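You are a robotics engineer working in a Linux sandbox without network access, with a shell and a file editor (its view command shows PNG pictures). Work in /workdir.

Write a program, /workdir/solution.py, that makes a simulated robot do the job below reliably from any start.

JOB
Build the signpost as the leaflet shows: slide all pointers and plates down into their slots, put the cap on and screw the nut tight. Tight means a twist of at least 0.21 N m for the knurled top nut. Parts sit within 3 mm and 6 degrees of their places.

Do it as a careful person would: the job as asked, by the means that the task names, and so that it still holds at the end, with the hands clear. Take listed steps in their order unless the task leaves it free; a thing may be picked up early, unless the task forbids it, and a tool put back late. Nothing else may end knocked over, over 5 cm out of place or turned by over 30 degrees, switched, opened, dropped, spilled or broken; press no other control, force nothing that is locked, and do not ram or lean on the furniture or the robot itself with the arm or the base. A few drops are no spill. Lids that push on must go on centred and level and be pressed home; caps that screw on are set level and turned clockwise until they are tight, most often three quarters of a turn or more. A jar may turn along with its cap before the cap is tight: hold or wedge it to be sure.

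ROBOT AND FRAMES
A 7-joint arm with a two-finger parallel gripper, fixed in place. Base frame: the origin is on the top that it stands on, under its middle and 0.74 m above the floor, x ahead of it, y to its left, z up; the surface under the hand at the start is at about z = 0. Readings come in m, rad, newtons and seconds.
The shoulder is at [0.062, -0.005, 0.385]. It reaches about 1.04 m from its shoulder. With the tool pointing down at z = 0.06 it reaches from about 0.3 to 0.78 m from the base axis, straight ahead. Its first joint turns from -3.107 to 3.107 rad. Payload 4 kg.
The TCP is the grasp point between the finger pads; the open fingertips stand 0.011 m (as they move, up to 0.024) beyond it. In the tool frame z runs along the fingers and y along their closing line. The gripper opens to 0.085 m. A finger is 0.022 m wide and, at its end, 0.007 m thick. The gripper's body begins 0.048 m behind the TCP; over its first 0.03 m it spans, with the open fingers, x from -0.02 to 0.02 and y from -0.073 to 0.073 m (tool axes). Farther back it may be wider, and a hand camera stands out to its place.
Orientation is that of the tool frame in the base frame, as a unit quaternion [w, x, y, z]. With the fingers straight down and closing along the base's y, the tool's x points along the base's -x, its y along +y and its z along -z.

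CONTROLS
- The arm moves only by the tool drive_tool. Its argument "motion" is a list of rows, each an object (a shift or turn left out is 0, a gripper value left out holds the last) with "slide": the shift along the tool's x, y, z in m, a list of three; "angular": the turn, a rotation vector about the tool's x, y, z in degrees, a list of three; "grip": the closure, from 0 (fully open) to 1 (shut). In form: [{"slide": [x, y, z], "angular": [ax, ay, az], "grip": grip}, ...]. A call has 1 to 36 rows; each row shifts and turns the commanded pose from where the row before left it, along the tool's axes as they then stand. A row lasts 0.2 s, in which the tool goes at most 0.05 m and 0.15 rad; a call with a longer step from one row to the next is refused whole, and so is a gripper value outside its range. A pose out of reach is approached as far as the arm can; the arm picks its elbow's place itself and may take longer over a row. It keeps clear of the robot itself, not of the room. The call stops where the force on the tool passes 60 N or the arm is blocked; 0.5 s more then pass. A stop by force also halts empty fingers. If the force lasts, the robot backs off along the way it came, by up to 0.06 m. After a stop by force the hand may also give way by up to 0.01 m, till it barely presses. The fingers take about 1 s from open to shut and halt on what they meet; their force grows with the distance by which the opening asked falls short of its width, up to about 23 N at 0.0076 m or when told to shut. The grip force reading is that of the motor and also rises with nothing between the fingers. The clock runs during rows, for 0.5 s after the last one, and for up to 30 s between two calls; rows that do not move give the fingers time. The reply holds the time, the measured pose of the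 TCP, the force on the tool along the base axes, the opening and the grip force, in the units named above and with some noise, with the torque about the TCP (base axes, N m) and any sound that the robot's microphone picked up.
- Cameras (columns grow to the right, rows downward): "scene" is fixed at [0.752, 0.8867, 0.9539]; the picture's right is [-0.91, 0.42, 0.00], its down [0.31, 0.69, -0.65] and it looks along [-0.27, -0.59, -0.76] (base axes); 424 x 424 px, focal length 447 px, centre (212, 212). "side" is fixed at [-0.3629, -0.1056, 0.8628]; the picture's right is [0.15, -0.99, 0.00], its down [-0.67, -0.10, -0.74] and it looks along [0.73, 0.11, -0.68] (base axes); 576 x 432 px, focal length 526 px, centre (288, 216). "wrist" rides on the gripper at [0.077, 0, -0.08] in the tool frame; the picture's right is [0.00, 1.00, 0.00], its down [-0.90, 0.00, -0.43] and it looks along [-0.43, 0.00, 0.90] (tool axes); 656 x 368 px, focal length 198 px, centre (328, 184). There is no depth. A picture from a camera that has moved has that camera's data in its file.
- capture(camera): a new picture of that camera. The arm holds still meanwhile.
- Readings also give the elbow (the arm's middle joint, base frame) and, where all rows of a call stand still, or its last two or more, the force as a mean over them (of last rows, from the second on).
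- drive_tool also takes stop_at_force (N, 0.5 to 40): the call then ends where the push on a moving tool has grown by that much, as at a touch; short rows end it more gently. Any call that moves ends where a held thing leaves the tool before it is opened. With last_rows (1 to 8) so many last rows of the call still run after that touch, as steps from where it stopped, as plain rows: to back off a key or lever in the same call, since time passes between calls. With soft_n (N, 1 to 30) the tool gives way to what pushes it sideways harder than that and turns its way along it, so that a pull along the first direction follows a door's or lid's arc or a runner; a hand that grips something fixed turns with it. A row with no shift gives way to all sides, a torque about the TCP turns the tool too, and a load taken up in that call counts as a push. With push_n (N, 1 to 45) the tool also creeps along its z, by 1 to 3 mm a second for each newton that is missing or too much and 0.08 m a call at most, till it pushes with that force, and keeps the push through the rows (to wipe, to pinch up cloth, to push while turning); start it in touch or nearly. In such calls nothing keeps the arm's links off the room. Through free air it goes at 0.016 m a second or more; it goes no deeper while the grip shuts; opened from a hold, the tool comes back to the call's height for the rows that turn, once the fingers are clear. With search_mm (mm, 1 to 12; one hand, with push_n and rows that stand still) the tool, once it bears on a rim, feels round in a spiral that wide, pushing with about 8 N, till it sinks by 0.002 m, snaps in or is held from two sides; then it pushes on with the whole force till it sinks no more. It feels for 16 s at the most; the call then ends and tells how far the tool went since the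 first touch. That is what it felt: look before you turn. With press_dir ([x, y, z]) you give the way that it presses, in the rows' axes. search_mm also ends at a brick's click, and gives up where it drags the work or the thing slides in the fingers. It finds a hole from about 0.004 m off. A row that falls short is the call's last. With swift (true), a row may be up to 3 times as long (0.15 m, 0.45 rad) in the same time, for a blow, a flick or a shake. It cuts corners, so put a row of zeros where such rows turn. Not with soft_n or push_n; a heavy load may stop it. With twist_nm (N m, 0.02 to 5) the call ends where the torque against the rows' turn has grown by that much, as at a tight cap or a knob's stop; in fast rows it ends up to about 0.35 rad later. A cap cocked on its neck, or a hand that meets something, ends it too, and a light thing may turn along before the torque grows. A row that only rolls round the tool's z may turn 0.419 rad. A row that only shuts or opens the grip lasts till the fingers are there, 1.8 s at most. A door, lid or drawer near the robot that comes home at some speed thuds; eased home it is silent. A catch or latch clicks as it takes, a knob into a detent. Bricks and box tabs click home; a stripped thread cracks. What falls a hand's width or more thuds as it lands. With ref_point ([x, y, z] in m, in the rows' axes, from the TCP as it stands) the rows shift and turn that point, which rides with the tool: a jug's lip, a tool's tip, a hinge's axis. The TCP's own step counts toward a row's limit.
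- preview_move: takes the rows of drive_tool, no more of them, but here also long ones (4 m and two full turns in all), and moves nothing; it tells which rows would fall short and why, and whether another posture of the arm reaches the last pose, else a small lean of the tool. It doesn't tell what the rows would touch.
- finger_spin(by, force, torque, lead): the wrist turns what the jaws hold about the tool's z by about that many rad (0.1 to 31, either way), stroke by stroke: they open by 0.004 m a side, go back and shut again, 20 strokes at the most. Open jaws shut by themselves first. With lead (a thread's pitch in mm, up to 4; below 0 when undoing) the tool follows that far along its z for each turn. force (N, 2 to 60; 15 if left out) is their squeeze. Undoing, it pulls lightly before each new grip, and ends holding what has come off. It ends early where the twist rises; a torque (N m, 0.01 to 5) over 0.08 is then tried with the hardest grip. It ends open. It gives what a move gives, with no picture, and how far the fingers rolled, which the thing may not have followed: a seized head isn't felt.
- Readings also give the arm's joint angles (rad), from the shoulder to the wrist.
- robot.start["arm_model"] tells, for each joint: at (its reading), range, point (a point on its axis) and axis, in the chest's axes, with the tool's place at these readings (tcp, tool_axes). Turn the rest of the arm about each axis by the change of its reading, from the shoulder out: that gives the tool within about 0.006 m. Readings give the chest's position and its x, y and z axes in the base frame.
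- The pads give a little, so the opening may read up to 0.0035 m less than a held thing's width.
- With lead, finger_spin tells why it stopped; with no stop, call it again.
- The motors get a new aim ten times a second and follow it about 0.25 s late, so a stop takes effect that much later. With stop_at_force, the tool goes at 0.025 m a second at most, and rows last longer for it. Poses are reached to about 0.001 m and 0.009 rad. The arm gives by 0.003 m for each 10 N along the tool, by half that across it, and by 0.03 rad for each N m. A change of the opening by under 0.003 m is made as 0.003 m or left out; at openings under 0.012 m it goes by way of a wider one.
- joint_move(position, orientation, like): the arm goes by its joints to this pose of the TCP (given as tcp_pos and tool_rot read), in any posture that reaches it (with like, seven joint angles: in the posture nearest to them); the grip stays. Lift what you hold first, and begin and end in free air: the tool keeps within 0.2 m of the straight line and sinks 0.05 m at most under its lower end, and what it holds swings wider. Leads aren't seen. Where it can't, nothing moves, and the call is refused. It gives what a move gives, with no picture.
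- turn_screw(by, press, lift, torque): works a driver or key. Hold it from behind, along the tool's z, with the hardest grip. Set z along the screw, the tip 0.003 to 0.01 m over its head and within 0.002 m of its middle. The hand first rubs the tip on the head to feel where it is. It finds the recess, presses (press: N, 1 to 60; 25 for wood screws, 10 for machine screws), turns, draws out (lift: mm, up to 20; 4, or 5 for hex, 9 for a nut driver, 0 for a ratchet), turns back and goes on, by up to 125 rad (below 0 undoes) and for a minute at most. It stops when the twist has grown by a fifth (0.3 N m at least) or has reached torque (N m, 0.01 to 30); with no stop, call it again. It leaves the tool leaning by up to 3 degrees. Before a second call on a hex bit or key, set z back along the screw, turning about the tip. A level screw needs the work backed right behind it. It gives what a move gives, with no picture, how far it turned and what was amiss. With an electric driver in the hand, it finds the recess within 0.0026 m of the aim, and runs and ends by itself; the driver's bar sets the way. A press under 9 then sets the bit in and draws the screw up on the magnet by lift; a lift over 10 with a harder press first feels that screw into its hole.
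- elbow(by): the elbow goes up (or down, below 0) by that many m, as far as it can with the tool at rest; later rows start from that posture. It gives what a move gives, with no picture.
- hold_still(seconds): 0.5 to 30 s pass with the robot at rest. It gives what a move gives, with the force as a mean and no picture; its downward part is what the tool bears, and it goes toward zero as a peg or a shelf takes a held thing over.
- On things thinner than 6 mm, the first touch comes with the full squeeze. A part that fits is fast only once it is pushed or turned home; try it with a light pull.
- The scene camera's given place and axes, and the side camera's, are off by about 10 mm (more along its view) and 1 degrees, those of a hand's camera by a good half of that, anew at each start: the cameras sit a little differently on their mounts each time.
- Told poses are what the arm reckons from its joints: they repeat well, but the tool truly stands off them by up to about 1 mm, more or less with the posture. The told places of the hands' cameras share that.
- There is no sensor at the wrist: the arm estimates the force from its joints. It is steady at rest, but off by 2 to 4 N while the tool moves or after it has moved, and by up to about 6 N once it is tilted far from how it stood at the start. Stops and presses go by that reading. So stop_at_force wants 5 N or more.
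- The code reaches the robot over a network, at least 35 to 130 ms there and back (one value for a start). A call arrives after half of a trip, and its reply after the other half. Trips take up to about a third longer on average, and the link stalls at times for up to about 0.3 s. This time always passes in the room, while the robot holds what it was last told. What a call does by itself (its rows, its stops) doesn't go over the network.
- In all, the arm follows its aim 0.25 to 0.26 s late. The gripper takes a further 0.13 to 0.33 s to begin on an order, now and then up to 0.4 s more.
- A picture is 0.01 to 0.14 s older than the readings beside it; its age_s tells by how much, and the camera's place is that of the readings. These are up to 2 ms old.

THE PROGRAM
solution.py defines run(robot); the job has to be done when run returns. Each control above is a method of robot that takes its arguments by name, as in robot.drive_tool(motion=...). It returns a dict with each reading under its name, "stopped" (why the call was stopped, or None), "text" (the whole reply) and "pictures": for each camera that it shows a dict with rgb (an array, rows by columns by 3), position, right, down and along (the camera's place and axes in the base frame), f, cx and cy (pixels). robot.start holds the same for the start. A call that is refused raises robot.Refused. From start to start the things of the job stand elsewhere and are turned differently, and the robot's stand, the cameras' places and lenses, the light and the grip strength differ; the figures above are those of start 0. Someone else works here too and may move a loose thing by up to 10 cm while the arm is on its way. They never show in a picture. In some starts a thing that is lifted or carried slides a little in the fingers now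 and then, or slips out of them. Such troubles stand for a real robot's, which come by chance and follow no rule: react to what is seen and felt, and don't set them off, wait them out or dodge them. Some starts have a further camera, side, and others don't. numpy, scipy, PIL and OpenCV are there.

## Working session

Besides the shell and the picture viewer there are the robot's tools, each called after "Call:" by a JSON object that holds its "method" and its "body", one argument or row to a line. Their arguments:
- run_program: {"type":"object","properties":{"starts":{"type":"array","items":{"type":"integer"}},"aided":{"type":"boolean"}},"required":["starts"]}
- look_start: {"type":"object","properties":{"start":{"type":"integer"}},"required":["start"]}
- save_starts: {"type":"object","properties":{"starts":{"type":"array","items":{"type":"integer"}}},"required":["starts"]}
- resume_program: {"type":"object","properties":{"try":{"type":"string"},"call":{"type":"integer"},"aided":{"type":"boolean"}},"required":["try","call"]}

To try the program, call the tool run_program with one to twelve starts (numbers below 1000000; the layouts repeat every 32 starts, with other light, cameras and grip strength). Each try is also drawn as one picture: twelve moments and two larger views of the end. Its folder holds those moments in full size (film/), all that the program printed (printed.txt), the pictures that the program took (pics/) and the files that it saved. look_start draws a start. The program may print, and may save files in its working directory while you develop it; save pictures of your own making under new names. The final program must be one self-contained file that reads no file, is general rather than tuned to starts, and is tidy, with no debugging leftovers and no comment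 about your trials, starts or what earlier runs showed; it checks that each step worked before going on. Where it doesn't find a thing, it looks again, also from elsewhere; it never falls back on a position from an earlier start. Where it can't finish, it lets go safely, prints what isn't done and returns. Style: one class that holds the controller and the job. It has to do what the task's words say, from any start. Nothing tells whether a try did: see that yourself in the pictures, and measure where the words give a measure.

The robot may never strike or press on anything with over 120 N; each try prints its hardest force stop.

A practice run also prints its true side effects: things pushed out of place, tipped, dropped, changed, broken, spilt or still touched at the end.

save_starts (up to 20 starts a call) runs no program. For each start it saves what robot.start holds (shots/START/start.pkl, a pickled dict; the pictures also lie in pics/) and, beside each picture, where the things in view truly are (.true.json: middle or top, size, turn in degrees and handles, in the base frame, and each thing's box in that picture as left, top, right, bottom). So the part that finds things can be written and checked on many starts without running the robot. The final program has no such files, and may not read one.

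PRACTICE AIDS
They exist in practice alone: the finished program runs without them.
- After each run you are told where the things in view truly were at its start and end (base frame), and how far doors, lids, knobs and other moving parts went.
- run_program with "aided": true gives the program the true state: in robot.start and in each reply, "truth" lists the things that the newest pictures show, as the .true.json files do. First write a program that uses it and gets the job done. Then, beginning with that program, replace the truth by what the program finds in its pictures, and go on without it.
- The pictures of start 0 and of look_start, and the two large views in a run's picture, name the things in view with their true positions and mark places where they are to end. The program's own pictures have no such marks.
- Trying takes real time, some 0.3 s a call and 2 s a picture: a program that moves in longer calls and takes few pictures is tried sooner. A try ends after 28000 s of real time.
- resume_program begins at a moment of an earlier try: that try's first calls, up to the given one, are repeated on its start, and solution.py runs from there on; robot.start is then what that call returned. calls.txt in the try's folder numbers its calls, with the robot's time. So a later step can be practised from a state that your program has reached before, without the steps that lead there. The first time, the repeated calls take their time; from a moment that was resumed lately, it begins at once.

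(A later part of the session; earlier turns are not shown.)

```bash
cd /workdir && ls && wc -l src/*.py && diff -q solution.py tmp/final_034.py; ls runs | tail -20
```

```text
__pycache__
dev
mk.sh
nt.sh
pics
runs
sb.sh
shots
solution.py
src
src_022
src_023
src_029
src_030
src_030pre
src_033
src_034
start0
tmp
tools.py
v.png
   141 src/a_geom.py
   283 src/b_things.py
   524 src/c_vision.py
   129 src/d_arm.py
   257 src/e_ctrl.py
   258 src/f_look.py
   462 src/g_job.py
  2054 total
044_start103
045_start104
046_start103
047_start104
048_start103
049_start104
050_start103
051_start104
052_start111
052_start112
052_start113
052_start114
052_start115
052_start116
052_start117
052_start118
052_start119
052_start120
052_start121
052_start122
```

```bash
cd /workdir && cat src/a_geom.py src/b_things.py
```

```text
"""Build the signpost of the leaflet: six pointers, two plates, the cap and the nut.

The hand's camera finds the post and the parts by their colours and edges. Each part is measured from close by,
grasped, measured again between the fingers, felt into its place and then checked there. A part that lies badly is
set down and grasped anew, and one that is in the way is moved first. After a setback the step starts over.
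"""
from collections import namedtuple
from contextlib import suppress
from itertools import product
from types import SimpleNamespace

import cv2
import numpy as np
from scipy.spatial import ConvexHull
from scipy.spatial.transform import Rotation

# ---------------------------------------------------------------- poses (4 x 4 matrices)

UP = np.array([0.0, 0.0, 1.0])


def shift(x=0.0, y=0.0, z=0.0):
    pose = np.eye(4)
    pose[:3, 3] = x, y, z
    return pose


def spin(vector):
    """The turn by a rotation vector (rad)."""
    pose = np.eye(4)
    pose[:3, :3] = cv2.Rodrigues(np.asarray(vector, float))[0]
    return pose


def turn(axis, degrees):
    return spin(np.radians(degrees) * np.eye(3)['xyz'.index(axis)])


def nudge(step):
    """The pose of a small step: three shifts, then a rotation vector."""
    return shift(*step[:3]) @ spin(step[3:6])


def nudges(steps):
    poses = np.tile(np.eye(4), (len(steps), 1, 1))
    poses[:, :3, 3], poses[:, :3, :3] = steps[:, :3], Rotation.from_rotvec(steps[:, 3:]).as_matrix()
    return poses


def step_of(pose):
    return np.r_[pose[:3, 3], Rotation.from_matrix(pose[:3, :3]).as_rotvec()]


def inverse(pose):
    return np.linalg.inv(pose)


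def apply(pose, points):
    return np.asarray(points, float) @ pose[:3, :3].T + pose[:3, 3]


def apply_each(poses, points):
    return points @ poses[:, :3, :3].transpose(0, 2, 1) + poses[:, None, :3, 3]


def unit(vectors):
    return vectors / np.maximum(np.linalg.norm(vectors, axis=-1, keepdims=True), 1e-12)


def frame(axes, place):
    """The pose with these three (rounded) axes at this place."""
    u, _, vt = np.linalg.svd(np.array(axes, float).T)
    pose = shift(*place)
    pose[:3, :3] = u @ vt
    return pose


def heading(pose):
    """Where the pose's x axis points, in degrees about the vertical."""
    return np.degrees(np.arctan2(pose[1, 0], pose[0, 0]))


# ---------------------------------------------------------------- shapes (unions of convex pieces)

def prism(outline, axis, low, high):
    """An outline drawn out along an axis (0, 1, 2); all in mm. Gives its corners and edges in m."""
    rings = [np.insert(np.array(outline, float), axis, level, axis=1) / 1000 for level in (low, high)]
    edges = [(a, b) for ring in rings for a, b in zip(ring, np.roll(ring, -1, axis=0))]
    return np.vstack(rings), edges + list(zip(*rings))


def block(x0, x1, y0, y1, z0, z1):
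    return prism([(x0, y0), (x1, y0), (x1, y1), (x0, y1)], 2, z0, z1)


def circle(radius, sides):
    angles = np.arange(sides) * 2 * np.pi / sides
    return radius * np.c_[np.cos(angles), np.sin(angles)]


def lathe(profile, sides=16):
    """A convex body turned about z, from (radius, z) pairs in mm."""
    return np.vstack([np.insert(circle(radius, sides), 2, z, axis=1) for radius, z in profile]) / 1000, []


def edge_points(edges, spacing, most):
    """Points along edges, with the edges' directions."""
    points, along = [np.empty((0, 3))], [np.empty((0, 3))]
    for a, b in edges:
        count = int(np.clip(np.linalg.norm(b - a) / spacing, 1, most))
        points.append(a + np.outer((np.arange(count) + 1) / (count + 1), b - a))
        along.append(np.tile(unit(b - a), (count, 1)))
    return np.vstack(points), np.vstack(along)


def lattice(xs, ys, zs):
    return np.array([(x, y, z) for x in xs for y in ys for z in zs]) / 1000


def solid(*pieces, core=None, edges=None, spacing=0.003, most=14):
    """A shape: the corners and faces of its pieces, points on those edges that can show, and points inside."""
    hulls = [np.unique(ConvexHull(corners).equations.round(7), axis=0) for corners, _ in pieces]
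    size = max(map(len, hulls))
    faces = np.array([np.vstack([h, np.tile(h[0], (size - len(h), 1))]) for h in hulls])
    points, along = edge_points(edges or [e for _, own in pieces for e in own], spacing, most)
    if edges is None:
        free = ((points @ faces[..., :3].transpose(0, 2, 1) + faces[:, None, :, 3]).max(2) < 1e-5).sum(0) < 2
        points, along = points[free], along[free]
    return SimpleNamespace(corners=[c for c, _ in pieces], faces=faces, points=points, along=along, core=core)


def blocked(shape, pose, eye, points, reach):
    """Which sight lines from the eye to the points meet the shape, within that share of their length."""
    local = inverse(pose)
    eye = apply(local, eye)
    rate = (apply(local, points) - eye) @ shape.faces[..., :3].transpose(0, 2, 1)
    height = (shape.faces[..., :3] @ eye + shape.faces[..., 3])[:, None, :]
    at = -height / np.where(np.abs(rate) < 1e-12, 1e-12, rate)
    enter = np.where(rate <= -1e-12, at, 0).max(2)
    leave = np.where(rate > -1e-12, at, np.inf).min(2)
    return ((enter < leave) & (enter < reach)).any(0)


# ---------------------------------------------------------------- the things (sizes in mm)
# Post: z up from the table, x to its right, y to its back. Pointer and plate: the origin is the
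# middle of the T's back, x leads away from the post, z is up. Cap and nut: z up from the underside.

POST_TOP = 0.227
STUD_TOP = 0.247
SLOT_AT = 0.0116                # from the post's axis to the back of a T that sits in the middle of its slot
SLOT_FLOOR = 0.050
SLOT_TURN = {'right': 0, 'left': 180, 'front': -90}


def post_shape():
    slotted = [(19, -19), (19, -2.55), (15.9, -2.55), (15.9, -7.5), (11.05, -7.5), (11.05, 7.5),
               (15.9, 7.5), (15.9, 2.55), (19, 2.55), (19, 19)]
    lines = [(slotted, degrees, POST_TOP) for degrees in SLOT_TURN.values()]
    lines += [([(19, -19), (19, 19)], 90, POST_TOP)]
    lines += [([(48, -48), (48, 48)], degrees, 0.004) for degrees in (0, 90, 180, 270)]
    edges = []
    for line, degrees, level in lines:
        corners = apply(turn('z', degrees), [(x / 1000, y / 1000, level) for x, y in line])
        edges += list(zip(corners, corners[1:]))
    return solid(block(-19, 19, -19, 19, 0, POST_TOP * 1000), block(-26, 26, -26, 26, 0, 35),
                 lathe([(4.5, POST_TOP * 1000), (4.5, STUD_TOP * 1000)], 8), edges=edges, spacing=0.002)


POST = post_shape()
POINTER_PIECES = (block(0, 3.7, -6.85, 6.85, -27.5, 27.5),
                  prism([(3.7, -27.5), (180, -27.5), (205, 0), (180, 27.5), (3.7, 27.5)], 1, -2, 2))
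POINTER = solid(*POINTER_PIECES, core=np.vstack([lattice(range(6, 176, 13), [0], (-22, -14, 14, 22)),
                                                 lattice(range(6, 200, 9), [0], [0])]))
PLATE_PIECES = (block(0, 3.7, -6.85, 6.85, -41.2, 41.2), block(3.7, 8, -2, 2, -41.2, 41.2),
                block(8, 11, -32, 32, -41.2, 41.2))
PLATE = solid(*PLATE_PIECES, core=lattice([9.5], (-28, -20, 0, 20, 28), (-16, -3, 10, 23, 33, 39)))
FINE = {'pointer': solid(*POINTER_PIECES, core=np.vstack([POINTER.core, lattice([2], (-5, 5), range(-24, 25, 6))]),
                         spacing=0.001, most=30),
        'plate': solid(*PLATE_PIECES, core=PLATE.core, spacing=0.001, most=20)}
CAP = solid(block(-22.5, 22.5, -22.5, 22.5, 0, 16), core=lattice((-18, -8, 8, 18), (-18, -8, 8, 18), (3, 13)),
            spacing=0.0015)
CAP_MARKS = solid(block(-22.5, 22.5, -22.5, 22.5, 10, 16),      # its recess and its hole, which tell its sides apart
                  *[block(x - 1.5, x + 1.5, -22.5, 22.5, 0, 10) for x in (-21, 21)],
                  *[block(-22.5, 22.5, y - 1.5, y + 1.5, 0, 10) for y in (-21, 21)], spacing=0.0015,
                  edges=block(-19.45, 19.45, -19.45, 19.45, 0, 9.95)[1][:8] + prism(circle(5, 24), 2, 9.95, 16)[1][:48])
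NUT = solid(lathe([(14.55, 0), (14.55, 18), (13.5, 20), (10.6, 22), (3, 25)], 32),
            core=lattice((-9, 0, 9), (-9, 0, 9), (8, 18)))
RACK = solid(block(-95, 95, -72, 72, 0, 12),
             *[block(x - 8, x + 8, y + side - 3.5, y + side + 3.5, 12, 28)
               for x in (-55, 55) for y in (-54, 0, 54) for side in (-6.3, 6.3)],
             core=lattice(range(-87, 88, 29), range(-65, 66, 26), [12]), spacing=0.008)
STAND = solid(block(-78, 78, -28, 28, 0, 10), block(-78, 78, -15, -7, 10, 26), block(-78, 78, 7, 15, 10, 26),
              core=lattice(range(-72, 73, 18), (-23, -11, 11, 23), [10]))
LEAFLET = solid(prism([(-96, 0), (96, 0), (40, 265)], 0, -210, 210),
                core=np.vstack([lattice(range(-195, 196, 39), [z / 2 - 94], [z]) for z in (8, 70, 130, 200, 250)]))


def rest(middle, pose, give, headings=(0, 180)):
    """A way to lie on the table: the pose with the thing's middle over the origin, how much that may vary
    (up in mm, then about the table's x and y in degrees), and the headings to try it in."""
    return SimpleNamespace(pose=pose @ shift(*-np.array(middle) / 1000), middle=np.array(middle) / 1000,
                           sigma=np.r_[give[0] / 1000, np.radians(give[1:])], headings=headings)


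# Per kind: its shape, its length and width from above (m), the heights where it shows, and its ways to lie.
Kind = namedtuple('Kind', 'shape size levels rests')
STANDING = [rest((0, 0, 0), np.eye(4), (0.1, 0.1, 0.1))]
KINDS = {
    'pointer': Kind(POINTER, (0.2, 0.025), (0.012, 0.03, 0.048),
                    [rest((102, 0, 0), shift(z=0.033), (7, 1.5, 4)),
                     rest((102, 0, 0), shift(z=0.01) @ turn('x', 90), (7, 10, 5))]),
    'plate': Kind(PLATE, (0.06, 0.02), (0.01, 0.04, 0.06, 0.08),
                  [rest((5.5, 0, 0), shift(z=0.049) @ turn('z', 90), (4, 2, 1)),
                   rest((5.5, 0, 0), shift(z=0.008) @ turn('y', -90), (4, 8, 8), range(0, 180, 30))]),
    'cap': Kind(CAP, (0.04, 0.04), (0.008, 0.016),
                [rest((0, 0, 8), shift(z=0.009), (3, 2, 2), (0, 30, 60)),
                 rest((0, 0, 8), shift(z=0.023) @ turn('x', 90), (3, 2, 2), range(0, 180, 30))]),
    'nut': Kind(NUT, (0.025, 0.025), (0.012,),
                [rest((0, 0, 12), shift(z=0.013), (3, 0.1, 0.1), [0]),
                 rest((0, 0, 12), shift(z=0.015) @ turn('x', 90), (3, 0.1, 0.1), range(0, 360, 45)),
                 rest((0, 0, 12), shift(z=0.013) @ turn('x', 180), (3, 0.1, 0.1), [0])]),
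    'rack': Kind(RACK, (0.19, 0.144), (0.012,), STANDING),
    'stand': Kind(STAND, (0.156, 0.056), (0.01, 0.02), STANDING),
    'leaflet': Kind(LEAFLET, (0.42, 0.17), (0.06, 0.12), STANDING)}
# Poses, from a part's own, in which it looks much the same: a pointer's two ends, a plate's two sides.
ALIKE = {'pointer': [shift(0.102 + x) @ turn('z', end) @ shift(-0.102)
                     for end in (0, 180) for x in (-0.024, -0.012, 0, 0.012, 0.024)],
         'plate': [np.eye(4)] + [shift(x) @ turn('z', 180) @ shift(-x) for x in (0.0055, 0.0095)]}
COLOUR_OF = {'snowflake plate': 'orange', 'house name plate': 'white', 'post cap': 'black', 'knurled top nut': 'yellow',
             'leaflet': 'white', 'first rack': 'walnut', 'second rack': 'walnut', 'plate stand': 'walnut'}
BENCH = np.array([0.65, 0.44])  # half the table's size; the post stands in its middle
ROBOT = solid(block(-105, 120, -145, 225, 60, 103), block(-85, -15, 145, 215, 0, 900), block(5, 115, -55, 55, 0, 440),
              lathe([(110, 0), (110, 60)]))
POST_FOOT = solid(block(-50, 50, -50, 50, 0, 8))
BENCH_TOP = solid(block(-650, 650, -440, 440, -1, 0))


def kind_of(name):
    return name.split()[-1]


def shape_of(name):
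    return KINDS[kind_of(name)].shape


def rest_of(name):
    """The thing's usual way to lie."""
    return KINDS[kind_of(name)].rests[0]


def colour_of(name):
    return COLOUR_OF.get(name, name.split()[0])


def turned_over(name, pose):
    middle = rest_of(name).middle
    return pose @ shift(*middle) @ turn('x', 180) @ shift(*-middle)


def middle_of(name, pose):
    return apply(pose, rest_of(name).middle)


# ---------------------------------------------------------------- the hand (tool frame)

def fingertip(opening):
    """How far the fingertips stand beyond the TCP."""
    return 0.024 - 0.057 + np.sqrt(0.057 ** 2 - (opening / 2 - 0.006) ** 2)


def hand_balls(opening):
    """The hand as balls (x, y, z, radius); the first PAD_BALLS of them are the finger pads."""
    gap, tip, share = opening / 2, fingertip(opening), opening / 0.085
    pads = [(x, gap + r, tip - back, r) for x in (-0.008, 0, 0.008)
            for back, r in ((0.0035, 0.0035), (0.011, 0.006), (0.02, 0.006), (0.03, 0.006))]
    root, knee = np.array([gap + 0.008, tip - 0.044]), np.array([gap + 0.023, tip - 0.049])
    outer, inner = np.array([0.054 + 0.008 * share, -0.065 - 0.023 * share]), np.array([0.013, -0.078])
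    links = [(x, *(a + (b - a) * s), 0.009) for a, b in ((knee, outer), (root, inner))
             for s in np.linspace(0, 1, 5) for x in (-0.009, 0.009)]
    side = np.array(pads + links + [(0, 0.02, -0.069, 0.021), (0, 0.024, -0.087, 0.02), (0.058, 0.028, -0.149, 0.022)])
    both = np.stack([side, side * [1, -1, 1, 1]], 1).reshape(-1, 4)
    return np.vstack([both, [(0, 0, -0.068, 0.021), (0, 0, -0.115, 0.041), (0, 0, -0.15, 0.042),
                             (-0.04, 0, -0.097, 0.02), (0.078, 0, -0.097, 0.02), (0.052, 0, -0.111, 0.011),
                             (0.058, 0, -0.149, 0.022)]])


PAD_BALLS = 24


def finger_outlines(opening):
    """Convex point sets that cover the fingers and the palm, as the hand's camera sees them."""
    gap, tip = opening / 2, fingertip(opening)
    pad = [(x, y, z) for x in (-0.012, 0.012) for y in (gap - 0.001, gap + 0.014) for z in (tip + 0.001, tip - 0.04)]
    links = [(x, y, z) for x in (-0.02, 0.02) for y, z in ((gap - 0.001, tip - 0.039), (gap + 0.033, tip - 0.04),
                                                         (0.075, -0.08), (0, -0.08))]
    palm = [(x, y, z) for x in (-0.022, 0.022) for y in (0, 0.03) for z in (-0.046, -0.08)]
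    return [np.array(part) * [1, side, 1] for part in (pad, links, palm) for side in (1, -1)]


def ball_grid(xs, ys, zs, radius):
    return np.insert(lattice(xs, ys, zs), 3, radius / 1000, axis=1)


# Boxes (mm) that hold each kind of thing, and balls that stand for it while it is carried.
BULK = {'post': [((-19, -19, 0), (19, 19, 227)), ((-4, -4, 227), (4, 4, 247)), ((-48, -48, 0), (48, 48, 12)),
                 ((-27, -27, 0), (27, 27, 36))],
        'pointer': [((0, -7, -27.5), (4, 7, 27.5)), ((4, -2, -27.5), (190, 2, 27.5)), ((190, -2, -15), (205, 2, 15))],
        'plate': [((0, -7, -41.2), (8, 7, 41.2)), ((8, -32, -41.2), (11, 32, 41.2))],
        'cap': [((-22.5, -22.5, 0), (22.5, 22.5, 16))],
        'nut': [((-14, -14, 0), (14, 14, 25))],
        'rack': [((-95, -72, 0), (95, 72, 12))] + [((x - 9, y - 10, 12), (x + 9, y + 10, 28))
                                                   for x in (-55, 55) for y in (-54, 0, 54)],
        'stand': [((-78, -28, 0), (78, 28, 10)), ((-78, -15, 10), (78, 15, 26))],
        'leaflet': [((-220, z / 2 - 106, z), (220, 100, z + 68)) for z in (0, 68, 136, 204)]}
BALLS = {'pointer': np.vstack([ball_grid(range(4, 181, 16), [0], (-23.5, 0, 23.5), 4), ball_grid([201], [0], [0], 4)]),
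         'plate': ball_grid([7], range(-28, 29, 14), (-37, -12, 12, 37), 4),
         'cap': ball_grid((-15, 0, 15), (-15, 0, 15), [8], 8),
         'nut': ball_grid([0], [0], [13], 13)}


# ---------------------------------------------------------------- the leaflet's steps

WORDS = {'green pointer': 'Village  30 min', 'brown pointer': 'Old Mill  20 min', 'red pointer': 'North Ridge  2 h',
         'pink pointer': 'Winter Trail  1 h', 'blue pointer': 'High Pass  3 h', 'yellow pointer': 'Lake Valley  45 min'}

STEPS = {'green pointer': ('right', 0), 'brown pointer': ('left', 0), 'red pointer': ('right', 1),
         'pink pointer': ('left', 1), 'blue pointer': ('right', 2), 'yellow pointer': ('left', 2),
         'snowflake plate': ('front', 0), 'house name plate': ('front', 1), 'post cap': None, 'knurled top nut': None}
SURVEY_ORDER = ['leaflet', 'green pointer', 'red pointer', 'pink pointer', 'blue pointer', 'yellow pointer',
                'snowflake plate', 'house name plate', 'plate stand', 'brown pointer', 'post cap', 'knurled top nut',
                'first rack', 'second rack']
UNDERSIDE = {'pointer': -0.0275, 'plate': -0.0412, 'cap': 0, 'nut': 0}
PRESS_AT = {'pointer': lattice((24, 34, 45, 60), [0], [27.5]), 'plate': lattice((9.5, 14), (-28, 28), [41.2]),
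            'cap': lattice((-18, 18), (-18, 18), [16])}
CAP_SEAT = 0.217
NUT_SEAT = 0.233
NUT_START = 0.2405              # the nut's underside where its thread first takes
PITCH = 0.00125
TWIST = 0.26                    # N m, with a margin over the 0.21 that count as tight


def seat_of(name):
    """Where a part belongs, in the post's frame."""
    kind = kind_of(name)
    if STEPS[name] is None:
        return shift(z=CAP_SEAT if kind == 'cap' else NUT_SEAT)
    side, level = STEPS[name]
    return turn('z', SLOT_TURN[side]) @ shift(SLOT_AT, 0, SLOT_FLOOR - (2 * level + 1) * UNDERSIDE[kind])


def rise_of(name):
    """How far above its seat a part first meets the post."""
    top = {'cap': STUD_TOP - 0.010, 'nut': STUD_TOP}.get(kind_of(name), POST_TOP)
    return top - seat_of(name)[2, 3] - UNDERSIDE[kind_of(name)]


# ---------------------------------------------------------------- ways to hold the parts

def holds_of(kind):
    """Per hold: the tool's pose in the part's frame, the width held, the opening beforehand, a cost, how far the
    hand may stay higher for the table's sake, how the shutting fingers tip the part, and whether it suits the post."""
    rows = []

    def add(pose, width, gape, cost, spare=0.0, tip=0, fits=False):
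        tipped = shift(z=UNDERSIDE[kind]) @ turn('x', tip) @ shift(z=-UNDERSIDE[kind])
        for flip in (0, 180):
            rows.append((pose @ turn('z', flip), width / 1000, gape / 1000, cost, spare / 1000, tipped,
                         fits and (flip == 0 or kind in ('cap', 'nut'))))

    def at(x, z, lean):
        return shift(x / 1000, 0, z / 1000) @ turn('y', 180 + lean)

    def low_corner(width, lean):
        return 1000 * fingertip(width / 1000) * np.cos(np.radians(lean)) + 11 * abs(np.sin(np.radians(lean)))

    if kind == 'pointer':                       # by its faces, the T's sides, its long edges, or the T's flange
        for x, lean in product((32, 42, 55, 72, 90, 125, 160), range(-70, 71, 10)):
            for z in (19, 25):
                add(at(x, z, lean), 4, 26, abs(lean) / 200 + (z - 19) / 15 + max(0, x - 100) / 200, fits=x <= 90)
            if x in (42, 90, 160) and lean > 20:
                add(turn('x', 180) @ at(x, 19, lean), 4, 26, 1)
            for tip in (-36, -26, -14, 14, 26, 36) if x in (32, 90, 160) else ():
                add(at(x, 25, lean), 4, min(20 + 1.8 * abs(tip), 85), 3 + abs(tip) / 10 + (lean / 30) ** 2, tip=tip)
        for lean, deep in product(np.arange(-80, -29, 10), (6, 13)):
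            add(at(2, 16, lean) @ shift(z=-deep / 1000), 13.7, 34, 2.5 + deep / 20)
        for side, x, lean, under in product((90, -90), range(35, 176, 20), range(-45, 46, 15), (4, 8)):
            add(turn('x', side) @ at(x, low_corner(55, lean) - under, lean), 55, 70,
                1 + abs(x - 95) / 60 + abs(lean) / 45 - under / 15, spare=under - 1.5)
        for side, lean in product((90, -90), range(-60, 61, 10)):
            add(turn('x', side) @ shift(0.00185) @ turn('z', 90) @ at(0, low_corner(3.7, lean) + 1.5, lean), 3.7, 16,
                5 + abs(lean) / 20)
    elif kind == 'plate':                       # standing by its sides; lying by its sides or by the T's
        for lean, x, z in product(range(-90, 91, 10), (9.5, 15), (26, 33)):
            add(at(x, z, lean), 64, 76, abs(lean) / 200 + (x - 9.5) / 20 + (z - 26) / 20, fits=-30 < lean < 80)
        for lean, z in product((40, 50, 60, 75, 90), (0, 20)):
            add(at(1.5 + low_corner(64, 90 - lean), z, lean), 64, 76, 1, spare=3, fits=lean < 70 and z > 0)
            add(at(7 - low_corner(14, 90 - lean), z, -lean), 14, 36, 1, spare=1)
            add(turn('x', 180) @ at(1.5 + low_corner(64, 90 - lean), z, lean), 64, 76, 1, spare=3)
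    else:                                       # from above, whichever way up; steep leans for the far parts
        width, height, sides = (45, 0.016, (0, 90)) if kind == 'cap' else (30, 0.025, range(0, 180, 15))
        slants = [(lean, 3) for lean in range(-30, 31, 15)] + list(product(range(40, 66, 5), (3, 8)))
        for side, (lean, up) in product(sides, slants + [(-lean, up) for lean, up in slants[5:]]):
            x = (7 if kind == 'cap' else 20 - (up - 3)) * np.sin(np.radians(lean))
            pose, cost = turn('z', side) @ at(x, low_corner(width, lean) + up, lean), abs(lean) / 45 + (up - 3) / 10
            add(pose, width, width + 17, cost, fits=up == 3 and (kind == 'cap' or lean == 0))
            if side % 90 == 0:
                add(shift(z=height) @ turn('x', 180) @ shift(z=0.002 * (kind == 'nut')) @ pose, width, width + 17, cost)
    return Holds(*map(np.array, zip(*rows)))


Holds = namedtuple('Holds', 'grip width gape cost spare tipped fits')
HOLDS = {kind: holds_of(kind) for kind in UNDERSIDE}

# What may become of a held part: it stays as it was grasped, it slides, or it pivots too. Each case has the spread of
# its step in the tool frame, and says how much better the pictures must match it to be believed.
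SLIPS = [(np.array([x, 0.0005, z, 0.005, pivot, 0.005]), doubt)
         for x, z, pivot, doubt in ((0.001, 0.001, 0.014, 0), (0.004, 0.015, 0.02, 0.04), (0.005, 0.012, 0.2, 0.08))]

# How a part can be set down on its own, and what that costs.
STANCES = {'pointer': [(shift(-0.1, 0, 0.0275), 0), (turn('y', -90), 2.5)]
           + [(shift(-0.1, 0, 0.007) @ turn('x', side), 6) for side in (90, -90)],
           'plate': [(shift(z=0.0412) @ turn('y', 1.5), 0), (turn('y', -90), 6)],
           **{kind: [(np.eye(4), 0)] + [(shift(z=half) @ turn(axis, side), 6) for axis in 'xy' for side in (90, -90)]
              for kind, half in (('cap', 0.0225), ('nut', 0.015))}}
```

```bash
cd /workdir && cat src/g_job.py
```

```text
    # ------------------------------------------------------------ planning

    def pick_costs(self, name, pose, boxes):
        """For each hold on the part at this pose: the tool's poses before, at and after the grasp, and a cost."""
        kind = kind_of(name)
        holds = HOLDS[kind]
        at = pose @ holds.tipped @ holds.grip
        tips = np.array([(x, y, 1) for x in (-0.011, 0.011) for y in (-0.5, 0.5)])
        tips = tips * np.c_[np.ones(len(at)), holds.width + 0.01, fingertip(holds.width)][:, None]
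        lift = np.maximum(0, 0.0005 - at[:, 2, 3] - (tips @ at[:, 2, :3, None])[..., 0].min(1))
        at[:, 2, 3] += lift
        costs = np.where(lift <= holds.spare + 0.001, holds.cost + 80 * lift, np.inf)
        costs[holds.tipped[:, 2, 2] < 1] += np.inf if pose[2, 2] < 0.95 else 3 * (pose[2, 3] > 0.036)
        itself = [box(pose, *bounds) for bounds in BULK[kind]]
        others = [b for b in boxes if b is not TABLE]
        room = self.hand_gap([shift(z=up) for up in (0, 0.03, LIFT)] @ pose, others, BALLS[kind])
        costs += np.inf if room.min() < min(room[0], 0) - 0.002 else 0      # it lies under something
        for gape in np.unique(holds.gape):
            rows = np.flatnonzero((holds.gape == gape) & np.isfinite(costs))
            if len(rows):
                balls, shut = hand_balls(gape), hand_balls(holds.width[rows[0]])
                gap = np.min([self.hand_gap(at[rows] @ shift(z=-back), others, balls) for back in (0, 0.025, BACK)]
                             + [self.hand_gap(shift(z=up) @ at[rows], others, shut) for up in (0, LIFT)]
                             + [gaps(carried(at[rows], balls[PAD_BALLS:]), [TABLE] + itself) + 0.001,
                                gaps(carried(at[rows], balls[:PAD_BALLS]), [TABLE] + itself) + 0.006], 0)
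                costs[rows] += np.where(gap > 0.002, 3 * np.maximum(0, 1 - gap / 0.012) ** 2, np.inf)
        return np.stack([at @ shift(z=-BACK), at, shift(z=LIFT) @ at], 1), costs

    def sight_cost(self, kind, grip):
        """How badly the hand's camera sees, in this grip, the T that has to go into the slot."""
        if kind in ('cap', 'nut'):
            return 0
        camera = grip @ self.mount
        ends = apply(inverse(camera), [(0.004 + 0.005 * (kind == 'plate'), 0, UNDERSIDE[kind] * s) for s in (1, -1)])
        angles = np.degrees(np.arctan2(ends[:, 1], ends[:, 2]))
        ahead = camera[0, 3]
        edge_on = (-0.013 if kind == 'pointer' else -0.006) < ahead < 0.022
        if edge_on or angles.min() < -38 or angles.max() > (6 if kind == 'pointer' else 28):
            return np.inf
        if kind == 'plate':
            return abs(ahead) / 0.1
        return abs(ahead + 0.03) / 0.04 + (ahead > 0) + (max(0, grip[0, 3] - 0.04) / 0.03) ** 1.5

    def ways_in(self, name, grips, gape):
        """Chains of tool poses that take the part down the post in these grips: the chains, their costs,
        the grip and the seat of each, and how far above that seat the hand lets go."""
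        kind, rise = kind_of(name), rise_of(name)
        turns = {'cap': range(0, 360, 90), 'nut': range(0, 360, 30)}.get(kind, [0])
        shorts = [s for s in (0, 0.012, 0.025, 0.05, 0.075, 0.1, 0.125) if s == 0 or s < rise - ENGAGED]
        ways = list(product(range(len(grips)), [seat_of(name) @ turn('z', t) for t in turns], shorts))
        chains = np.array([[shift(z=h) @ self.post @ seat @ grips[k] for h in (rise + HOVER, rise, short, short)]
                           for k, seat, short in ways])
        chains[:, 3] = chains[:, 3] @ shift(z=-BACK)
        boxes, balls = self.obstacles([name]), hand_balls(gape)
        gap = np.min([self.hand_gap(chains[:, k], boxes, balls[PAD_BALLS:]) for k in range(4)]
                     + [self.hand_gap(chains[:, 2], boxes, balls[:PAD_BALLS]) + 0.003], 0)
        costs = np.array([15 * short + 0.3 * (short > 0) + (short > rise - 0.055 > 0) for _, _, short in ways])
        return chains, np.where(gap > 0.004, costs + np.maximum(0, 1 - gap / 0.012), np.inf), ways

    def working_costs(self, name):
        """For each hold: how much more than in the best one it costs to fit the part to the post in it."""
        holds = HOLDS[kind_of(name)]
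        rows = np.flatnonzero(holds.fits)
        chains, costs, ways = self.ways_in(name, holds.grip[rows], holds.gape[rows[0]])
        owners = np.array([way[0] for way in ways])
        sight = np.array([self.sight_cost(kind_of(name), grip) for grip in holds.grip[rows]])
        costs = self.reach_costs(chains, costs + sight[owners])
        boxes, balls = self.obstacles([name]), hand_balls(holds.gape[rows[0]])
        best = np.full(len(holds.fits), np.inf)
        for k, row in enumerate(rows):
            choice = self.choose(chains, np.where(owners == k, costs, np.inf), boxes, balls, 0)
            if choice:
                best[row] = costs[choice[0]]
        return best - min(best.min(), 100)

    def with_sign(self, names):
        """The things as they will stand once these parts are on the post."""
        return {**self.things, **{name: self.post @ seat_of(name) for name in names}}

    def ease_of(self, name, things, more=()):
        """How well the part can be picked up among these things and more boxes: 2 well, 1 just, 0 not."""
        boxes = self.obstacles([name], things) + list(more)
        chains, costs = self.pick_costs(name, things[name], boxes)
        costs += SETTING_DOWN[kind_of(name)].min(0)
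        for ease, limit in ((2, 5), (1, np.inf)):
            if self.choose(chains, np.where(costs < limit, costs, np.inf), boxes, hand_balls(0.05), 0):
                return ease
        return 0

    def in_the_way(self, name):
        """A loose part that bars the way to this one, or that this one would land on or shut in; else None."""
        after, bulk = self.with_sign([name]), np.array(BULK[kind_of(name)])
        fall = [box(shift(z=up) @ after[name], *bounds) for up in (0, 0.05) for bounds in bulk]
        berth = [box(after[name], low - 20, high + 20) for low, high in bulk]
        for other in self.loose(name):
            under = gaps(carried(self.things[other][None], BALLS[kind_of(other)]), fall)[0] < 0.012
            if under or self.ease_of(other, after, berth) < self.ease_of(other, self.things):
                return self.barring(other) or other
        return self.barring(name)

    def barring(self, name):
        """A loose part that has to go before this one can be picked up, or None."""
        if name not in self.things or self.ease_of(name, self.things):
            return None
        loose = sorted(self.loose(name), key=lambda other: self.apart(name, other))
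        for gone in [[other] for other in loose] + [loose]:
            if self.ease_of(name, {other: pose for other, pose in self.things.items() if other not in gone}):
                return next((other for other in gone if self.ease_of(other, self.things)), None)
        return None

    def parking_costs(self, name, worth):
        """Ways to set the held part down where it can be taken up well, given the cost of each hold from then on:
        chains of tool poses, their costs, and the part's poses."""
        kind, grip = kind_of(name), inverse(self.in_hand)
        holds, stance = HOLDS[kind], STANCES[kind][SETTING_DOWN[kind][:, self.hold].argmin()][0]
        now = [b for b in self.obstacles() if b is not TABLE]
        others = now + self.obstacles(things=self.with_sign(list(STEPS)[:list(STEPS).index(name)]))[1:]
        spots = apply(self.post, np.insert(grid_of((BENCH[0] - 0.12, 0.05), (BENCH[1] - 0.12, 0.05)), 2, 0, axis=1))
        spots = spots[np.abs(np.linalg.norm(spots, axis=1) - 0.52) < 0.24]
        poses = np.array([shift(*spot) @ turn('z', t) @ stance for spot in spots for t in range(0, 360, 30)])
        room = self.hand_gap(poses, others, BALLS[kind])
        poses, room = poses[room > 0.025], room[room > 0.025]
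        at = poses @ grip
        chains = np.stack([shift(z=LIFT) @ at, at, at @ shift(z=-BACK)], 1)
        gap = np.min([self.hand_gap(chains[:, k], now, hand_balls(holds.gape[self.hold])) for k in range(3)], 0)
        way = np.linalg.norm(at[:, :3, 3] - self.tool[:3, 3], axis=1)
        costs = self.reach_costs(chains, np.where(gap > 0.012, 2 * (1 - room / FAR) + way, np.inf))
        worth = worth + self.pick_costs(name, shift(0.6) @ stance, [])[1]
        rows = np.argsort(worth)[:np.isfinite(worth).sum()]
        again = np.full(len(poses), 30.0)
        for row in [*rows[:10], *rows[10:66:7]]:
            at = poses @ holds.grip[row]
            clear = np.isfinite(costs) & (self.hand_gap(at, others, hand_balls(holds.gape[row])) > 0.015)
            again = np.minimum(again, self.reach_costs(np.stack([at @ shift(z=-BACK), at], 1),
                                                       np.where(clear, worth[row], np.inf)))
        return chains, costs + again, poses

    def hold_costs(self, name):
        """For each hold: what it costs from there to the post, with or without a new grasp on the way."""
        working = self.working_costs(name)
        return np.minimum(working, REGRASP + SETTING_DOWN[kind_of(name)].min(0)), working

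    # ------------------------------------------------------------ handling

    def check_grip(self):
        """Make sure that the part is still between the fingers."""
        name, width = self.held, HOLDS[kind_of(self.held)].width[self.hold]
        if not 0.5 * width < self.opening < width + 0.004 or self.opening < width - 0.006:
            if name != self.on_post:
                last = self.tool @ self.in_hand
                self.things[name] = shift(*middle_of(name, last)[:2]) @ turn('z', heading(last)) @ rest_of(name).pose
            self.held = None
            raise Setback(f'the {name} is not in the hand')

    def pick(self, name, views, extra):
        """Grasp and lift the part, in the best hold by its own cost and the extra one."""
        kind = kind_of(name)
        holds, shape = HOLDS[kind], KINDS[kind].shape
        chains, costs = self.pick_costs(name, self.things[name], self.obstacles([name]))
        choice = self.choose(chains, costs + extra, self.obstacles(), hand_balls(0.05))
        if choice is None:
            on_table = apply(self.things[name], np.vstack(shape.corners))[:, 2].min() < 0.005
            if on_table and self.barring(name) is None:
                self.drag(name)
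            raise Setback(f'no hold on the {name} was in reach')
        self.set_fingers(holds.gape[choice[0]])
        hold = self.go_to_best(chains, np.where(holds.gape == holds.gape[choice[0]], costs + extra, np.inf))
        last = self.table_only([self.look()], name)
        pose = polish(self.table_only(views, name) + last, name, self.things[name])[1]
        if best_views(last, shape, pose, 1) and likeness(last, shape, colour_of(name), pose) < 0.15:
            raise Setback(f'the {name} has been moved')
        self.things[name] = pose
        before, at, lifted = self.pick_costs(name, pose, self.obstacles([name]))[0][hold]
        self.move(before)
        stopped = self.drive([at], step=0.005, stop_at_force=8)
        if stopped and np.linalg.norm(self.tool[:3, 3] - at[:3, 3]) > 0.003:
            self.drive([before])
            raise Setback(f'the hand met something on its way to the {name}')
        self.set_fingers(0)
        self.held, self.hold = name, hold
        self.grasped = self.squared(inverse(self.tool) @ pose @ holds.tipped[hold], inverse(holds.grip[hold]))
        self.in_hand = self.grasped
        try:
            self.check_grip()
        except Setback:
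            self.things[name] = pose
            self.set_fingers(holds.gape[hold])
            self.drive([before])
            raise
        self.move(lifted, step=0.008, stop_at_force=15)
        self.check_grip()

    @staticmethod
    def squared(in_hand, nominal):
        """The pose in the hand once the pads have centred the part and turned it parallel to themselves."""
        step = step_of(in_hand @ inverse(nominal))
        return nudge(step * [1, 0, 1, 0, 1, 0]) @ nominal

    def drag(self, name):
        """Move a part that no hold can reach along the table, to where one can. The shut fingers press on it and draw
        it, or they shove it from behind."""
        kind, pose, boxes = kind_of(name), self.things[name], self.obstacles([name])
        others, middle = [b for b in boxes if b is not TABLE], middle_of(name, pose)
        body = carried(pose[None], BALLS[kind])[0]
        spots = [middle + x * pose[:3, 0] for x in {'pointer': (0, -0.085, 0.06, 0.085), 'nut': ()}.get(kind, [0])]
        hands = np.array([shift(z=0.004 + 0.011 * np.sin(np.radians(lean))) @ turn('z', side) @ turn('y', 180 + lean)
                          @ turn('z', roll) @ shift(z=-fingertip(0))
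                          for lean, side, roll in product((0, 25, 50, 70), range(0, 360, 30), range(0, 360, 90))])
        moves = []
        for side, length in product(range(0, 360, 30), (0.03, 0.06, 0.09)):
            way = turn('z', side)[:3, 0]
            path = np.array([shift(*share * length * way) @ pose for share in (0, 0.3, 0.6, 1)])
            room, end = self.hand_gap(path, others, BALLS[kind]), path[-1]
            if room.min() < min(room[0], 0) - 0.002 or room[-1] < 0.003:
                continue
            before, after = (max(0.15, abs(np.linalg.norm(spot) - 0.52)) for spot in (middle, middle + length * way))
            ease = self.ease_of(name, {**self.things, name: end})
            if not ease and after > before + 0.002:     # further from the ring where the arm works best
                continue
            cost = 10 * length + 40 * after - 20 * room[-1] - 3 * ease
            trailed = [spot for spot in spots if (spot - middle) @ way >= 0.6 * np.linalg.norm(spot - middle)]
            moves += [(shift(*spot[:2], (body[:, 2] + body[:, 3]).max()) @ hand, length * way, end, cost, True)
                      for spot in trailed for hand in hands if hand[2, 2] < -0.8]
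            behind = middle - way * (((middle - body[:, :3]) @ way + body[:, 3]).max() + 0.016)
            moves += [(shift(*behind[:2]) @ hand, (length + 0.01) * way, end, cost + hand[:3, 2] @ -way, False)
                      for hand in hands if kind != 'pointer']
        if not moves:
            return
        chains = np.array([[start @ shift(z=-0.03), start, shift(*way / 2) @ start, shift(*way) @ start,
                            shift(*way) @ start @ shift(z=-0.03)] for start, way, *_ in moves])
        itself = [box(pose, *bounds) for bounds in BULK[kind]]
        gap = np.min([self.hand_gap(chains[:, k], others, hand_balls(0)) for k in range(5)]
                     + [gaps(carried(chains[:, 1], hand_balls(0)), [TABLE] + itself) + 0.003], 0)
        costs = np.array([move[3] for move in moves]) + 3 * chains[:, 0, 2, 2] + np.maximum(0, 1 - gap / 0.012)
        self.set_fingers(0)
        start, way, end, _, pressing = moves[self.go_to_best(chains, np.where(gap > 0.004, costs, np.inf))]
        self.move(start, step=0.005, stop_at_force=8)
        if pressing:
            self.drive([shift(z=-start[2, 3]) @ start], step=0.003, stop_at_force=6)
        self.drive([shift(*way) @ self.aim], step=0.005, **({'push_n': 7} if pressing else {'stop_at_force': 8}))
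        self.things[name], self.aim = end, self.tool
        self.move(self.aim @ shift(z=-0.03))

    def let_go(self, pose):
        """Open the hand on a part that now rests at this pose, and draw back from it."""
        name = self.held
        self.set_fingers(HOLDS[kind_of(name)].gape[self.hold])
        self.things[name], self.held = pose, None
        self.move(self.aim @ shift(z=-BACK), step=0.01)

    def park(self):
        """Set the held part down on a free spot of the table."""
        chains, costs, poses = self.parking_costs(self.held, self.hold_costs(self.held)[0])
        pose = poses[self.go_to_best(chains, costs, 0.3)]
        self.gauge()
        at = pose @ inverse(self.in_hand)
        self.move(shift(z=0.03) @ at)
        if not self.drive([shift(z=0.005) @ at], step=0.004, stop_at_force=8):
            self.drive([shift(z=-0.0025) @ at], step=0.001, stop_at_force=5)
        self.check_grip()
        self.let_go(pose)

    def fetch(self, name):
        """Take the part in a hold that suits the post, setting it down to grasp it anew where that is needed."""
        for _ in range(5):
            costs, working = self.hold_costs(name)
            if self.held is None:
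                self.pick(name, self.locate(name), costs)
            if working[self.hold] < REGRASP + 1:
                return
            self.park()
        raise Setback(f'no good hold on the {name}')

    def make_way(self, name):
        """Move the parts that are in this one's way to free spots."""
        for _ in range(6):
            other = self.in_the_way(name)
            if other is None:
                return
            self.pick(other, self.locate(other), SETTING_DOWN[kind_of(other)].min(0))
            self.park()

    def feel_in(self, seat, depth):
        """Lower the held part by small steps, steered by eye and pressing only lightly, until it has gone in by
        that depth. Tells whether it has."""
        kind = kind_of(self.held)
        mouth, foot = shift(z=rise_of(self.held)) @ seat, shift(z=UNDERSIDE[kind])
        press = np.clip(0.085e-3 / max(abs(inverse(self.in_hand)[0, 3]), 0.01), 0.0012, 0.0017)
        sightings, lowest, stuck = [], np.inf, 0
        while stuck < 7:
            if len(sightings) < 3:
                sightings.append(self.sight_post(self.look()))
            goal = shift(*np.mean(sightings, 0)) @ self.post @ mouth @ foot
            error = step_of(inverse(goal) @ self.tool @ self.in_hand @ foot)
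            if error[2] < -depth:
                return True
            stuck = 0 if error[2] < lowest - 0.0004 else stuck + 1
            lowest = min(lowest, error[2])
            lead = (self.aim[:3, 3] - self.tool[:3, 3]) @ goal[:3, :3]
            change = -error * (1 if error[2] > 0.008 else 0.5)
            if error[2] < 0.002:
                change[:2] = np.clip(change[:2] + lead[:2], -0.001, 0.001) - lead[:2]
            change[2] = -lead[2] - max(press, 0.7 * (error[2] - 0.002))
            aim = goal @ nudge(change) @ inverse(goal) @ self.aim
            ring = [shift(*0.0003 * stuck * np.array([np.cos(a), np.sin(a)])) @ aim
                    for a in np.arange(8) * np.pi / 3] if stuck > 1 else []
            stopped = self.drive([*ring, aim], step=0.005, stop_at_force=15)
            self.check_grip()
            if stopped:
                break
        return False

    def over_seat(self, name, travel_cost):
        """Bring the held part over its place. Gives its seat, and how far above it the hand is to let go."""
        chains, costs, ways = self.ways_in(name, [inverse(self.in_hand)], HOLDS[kind_of(name)].gape[self.hold])
        _, seat, short = ways[self.go_to_best(chains, costs, travel_cost)]
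        return seat, NUT_START - NUT_SEAT if kind_of(name) == 'nut' else short

    def fit_in(self, name):
        """Take the held part to the post and slide it down as far as the hand can follow."""
        rise = rise_of(name)
        self.over_seat(name, 0.1)
        for _ in range(2):
            if not self.gauge():
                break
            seat, short = self.over_seat(name, 1)

            def height():
                return (self.tool @ self.in_hand)[2, 3] - seat[2, 3]
            self.on_post, self.things[name] = name, shift(z=rise) @ self.post @ seat
            if self.feel_in(seat, rise - 0.002 if kind_of(name) == 'cap' else 0.005):
                self.drive([shift(z=short - height() - 0.001) @ self.aim], step=0.005, stop_at_force=7)
                self.check_grip()
                if height() < max(short + 0.004, rise - 0.055):
                    return self.let_go(shift(z=max(height(), 0)) @ self.post @ seat)
            self.move(shift(z=rise + HOVER - height()) @ self.aim, step=0.005)
            self.on_post = None
        self.park()
        raise Setback(f'the {name} would not go in')

    def press_down(self, name, height):
        """Push a part that hangs in its slot down with the shut fingers, close to the post."""
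        kind, seat, balls = kind_of(name), self.post @ seat_of(name), hand_balls(0)
        ways = list(product(PRESS_AT[kind], range(0, 360, 30), range(0, 91, 15), range(0, 360, 90)))
        at = np.array([seat @ shift(*spot) @ turn('z', side) @ turn('y', 180 + lean) @ turn('z', roll)
                       for spot, side, lean, roll in ways]) @ shift(z=0.007 - fingertip(0))
        chains = np.stack([shift(z=up) @ at for up in (height + 0.03, height / 2 + 0.008, 0.008)], 1)
        gap = np.min([self.hand_gap(chains[:, k], self.obstacles([name]), balls) for k in range(3)]
                     + [gaps(carried(chains[:, 2], balls[PAD_BALLS:]), [box(seat, *b) for b in BULK[kind]])], 0)
        costs = [30 * spot[0] + lean / 40 + abs(np.sin(np.radians(side)) * np.sin(np.radians(2 * lean)))
                 + 0.5 * (side > 0) for spot, side, lean, _ in ways]
        self.set_fingers(0)
        index = self.go_to_best(chains, np.where(gap > 0.003, costs + np.maximum(0, 1 - gap / 0.012), np.inf))
        self.drive([shift(z=0.004) @ at[index]], step=0.005, stop_at_force=12)
        self.move(chains[index, 0])

    def screw(self, height):
        """Turn the nut, which sits this far above the cap, on by some turns. Tells whether it has come tight."""
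        level = NUT_SEAT + np.clip(height, 0, NUT_START - NUT_SEAT) + fingertip(0.03) + 0.005
        at = np.array([self.post @ shift(z=level) @ turn('z', t) @ turn('x', 180) for t in range(0, 360, 15)])
        chains = np.stack([shift(z=BACK) @ at, at], 1)
        angles, costs = self.posture_costs(chains)
        self.set_fingers(HOLDS['nut'].gape[0])
        roll = np.abs(angles[np.arange(len(at)), costs.argmin(1), 0, 6])
        self.move(at[self.go_to_best(chains, roll)], step=0.008, stop_at_force=8)
        stopped = self.read(self.robot.finger_spin(by=15, torque=0.7 * TWIST, lead=1000 * PITCH))['stopped']
        self.aim = self.tool
        tight = 'torque asked' in (stopped or '') and self.tighten()
        self.set_fingers(HOLDS['nut'].gape[0])
        self.move(shift(z=BACK) @ self.aim)
        return tight

    def tighten(self):
        """Turn the seated nut slowly in the hardest grip until its twist is felt, and on until it is finger tight and
        the pads slip. Tells whether the twist was felt."""
        self.move(self.aim @ turn('z', np.degrees(min(self.angles[6], 0))))     # room for the wrist to roll
        self.set_fingers(0)
        roll = [{'angular': [0, 0, 1.5]}] * 36
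        felt = self.read(self.robot.drive_tool(motion=roll, twist_nm=TWIST))['stopped']
        self.read(self.robot.drive_tool(motion=roll))
        self.aim = self.tool
        return bool(felt)

    def send_home(self, name):
        """Look how the part sits on the post, and press or screw it down until it is home."""
        loose = kind_of(name) == 'nut'
        for go in range(8 if loose else 3):
            height = self.height_on_post(name)
            if height is None:
                self.on_post = None
                del self.things[name]
                raise Setback(f'the {name} is not on the post')
            home = height < 0.0025 + 0.001 * min(go, 2) and not loose       # what won't yield is the picture's error
            self.things[name][2, 3] = seat_of(name)[2, 3] + (0 if home else height)
            if home:
                self.on_post = None
                return
            if kind_of(name) == 'nut':
                loose = not self.screw(height)
            else:
                self.press_down(name, height)
        raise Setback(f'the {name} did not go home')

    # ------------------------------------------------------------ the job

    def get_bearings(self):
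        """Find the post and everything round it."""
        views = self.find_post()
        doubtful = self.survey(views, SURVEY_ORDER)
        self.refine_post(views)
        for name in doubtful:
            if name in STEPS:
                with suppress(Setback):         # it may show once the parts round it are gone
                    self.locate(name)

    def build(self, name):
        """One part of the leaflet's steps."""
        if self.held not in (None, name):
            self.park()
        if self.on_post != name:
            if self.held is None:
                self.make_way(name)
            self.fetch(name)
            self.fit_in(name)
        self.send_home(name)
        self.done.append(name)

    def recover(self):
        """After a setback: get the hand into free air, and see whether it still holds its part."""
        if self.held:
            with suppress(Setback):
                self.check_grip()
        if self.held and self.on_post:
            level = seat_of(self.held)[2, 3] + rise_of(self.held) + HOVER
            self.drive([shift(z=level - (self.tool @ self.in_hand)[2, 3]) @ self.aim], step=0.005, stop_at_force=20)
            self.on_post = None
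        else:
            ways = np.array([shift(z=0.03) @ self.aim, self.aim @ shift(z=-0.03)])
            gap = self.hand_gap(ways, self.obstacles(), self.own_balls())
            self.drive([ways[gap.argmax()]], step=0.01, stop_at_force=10)

    def attempt(self, step, *given):
        """Take up to twenty goes at a step. Tells whether one worked."""
        for _ in range(20):
            try:
                step(*given)
                return True
            except (Setback, self.robot.Refused) as setback:
                print(f'Setback: {setback}.')
                self.recover()
        return False

    def work(self):
        """The whole job. If a step fails for good, set down what is in the hand and tell what is left."""
        if not (self.attempt(self.get_bearings) and all(self.attempt(self.build, name) for name in STEPS)):
            self.attempt(lambda: self.held and self.park())
            print('Not done:', ', '.join(name for name in STEPS if name not in self.done))


def run(robot):
    SignpostBuilder(robot).work()
```

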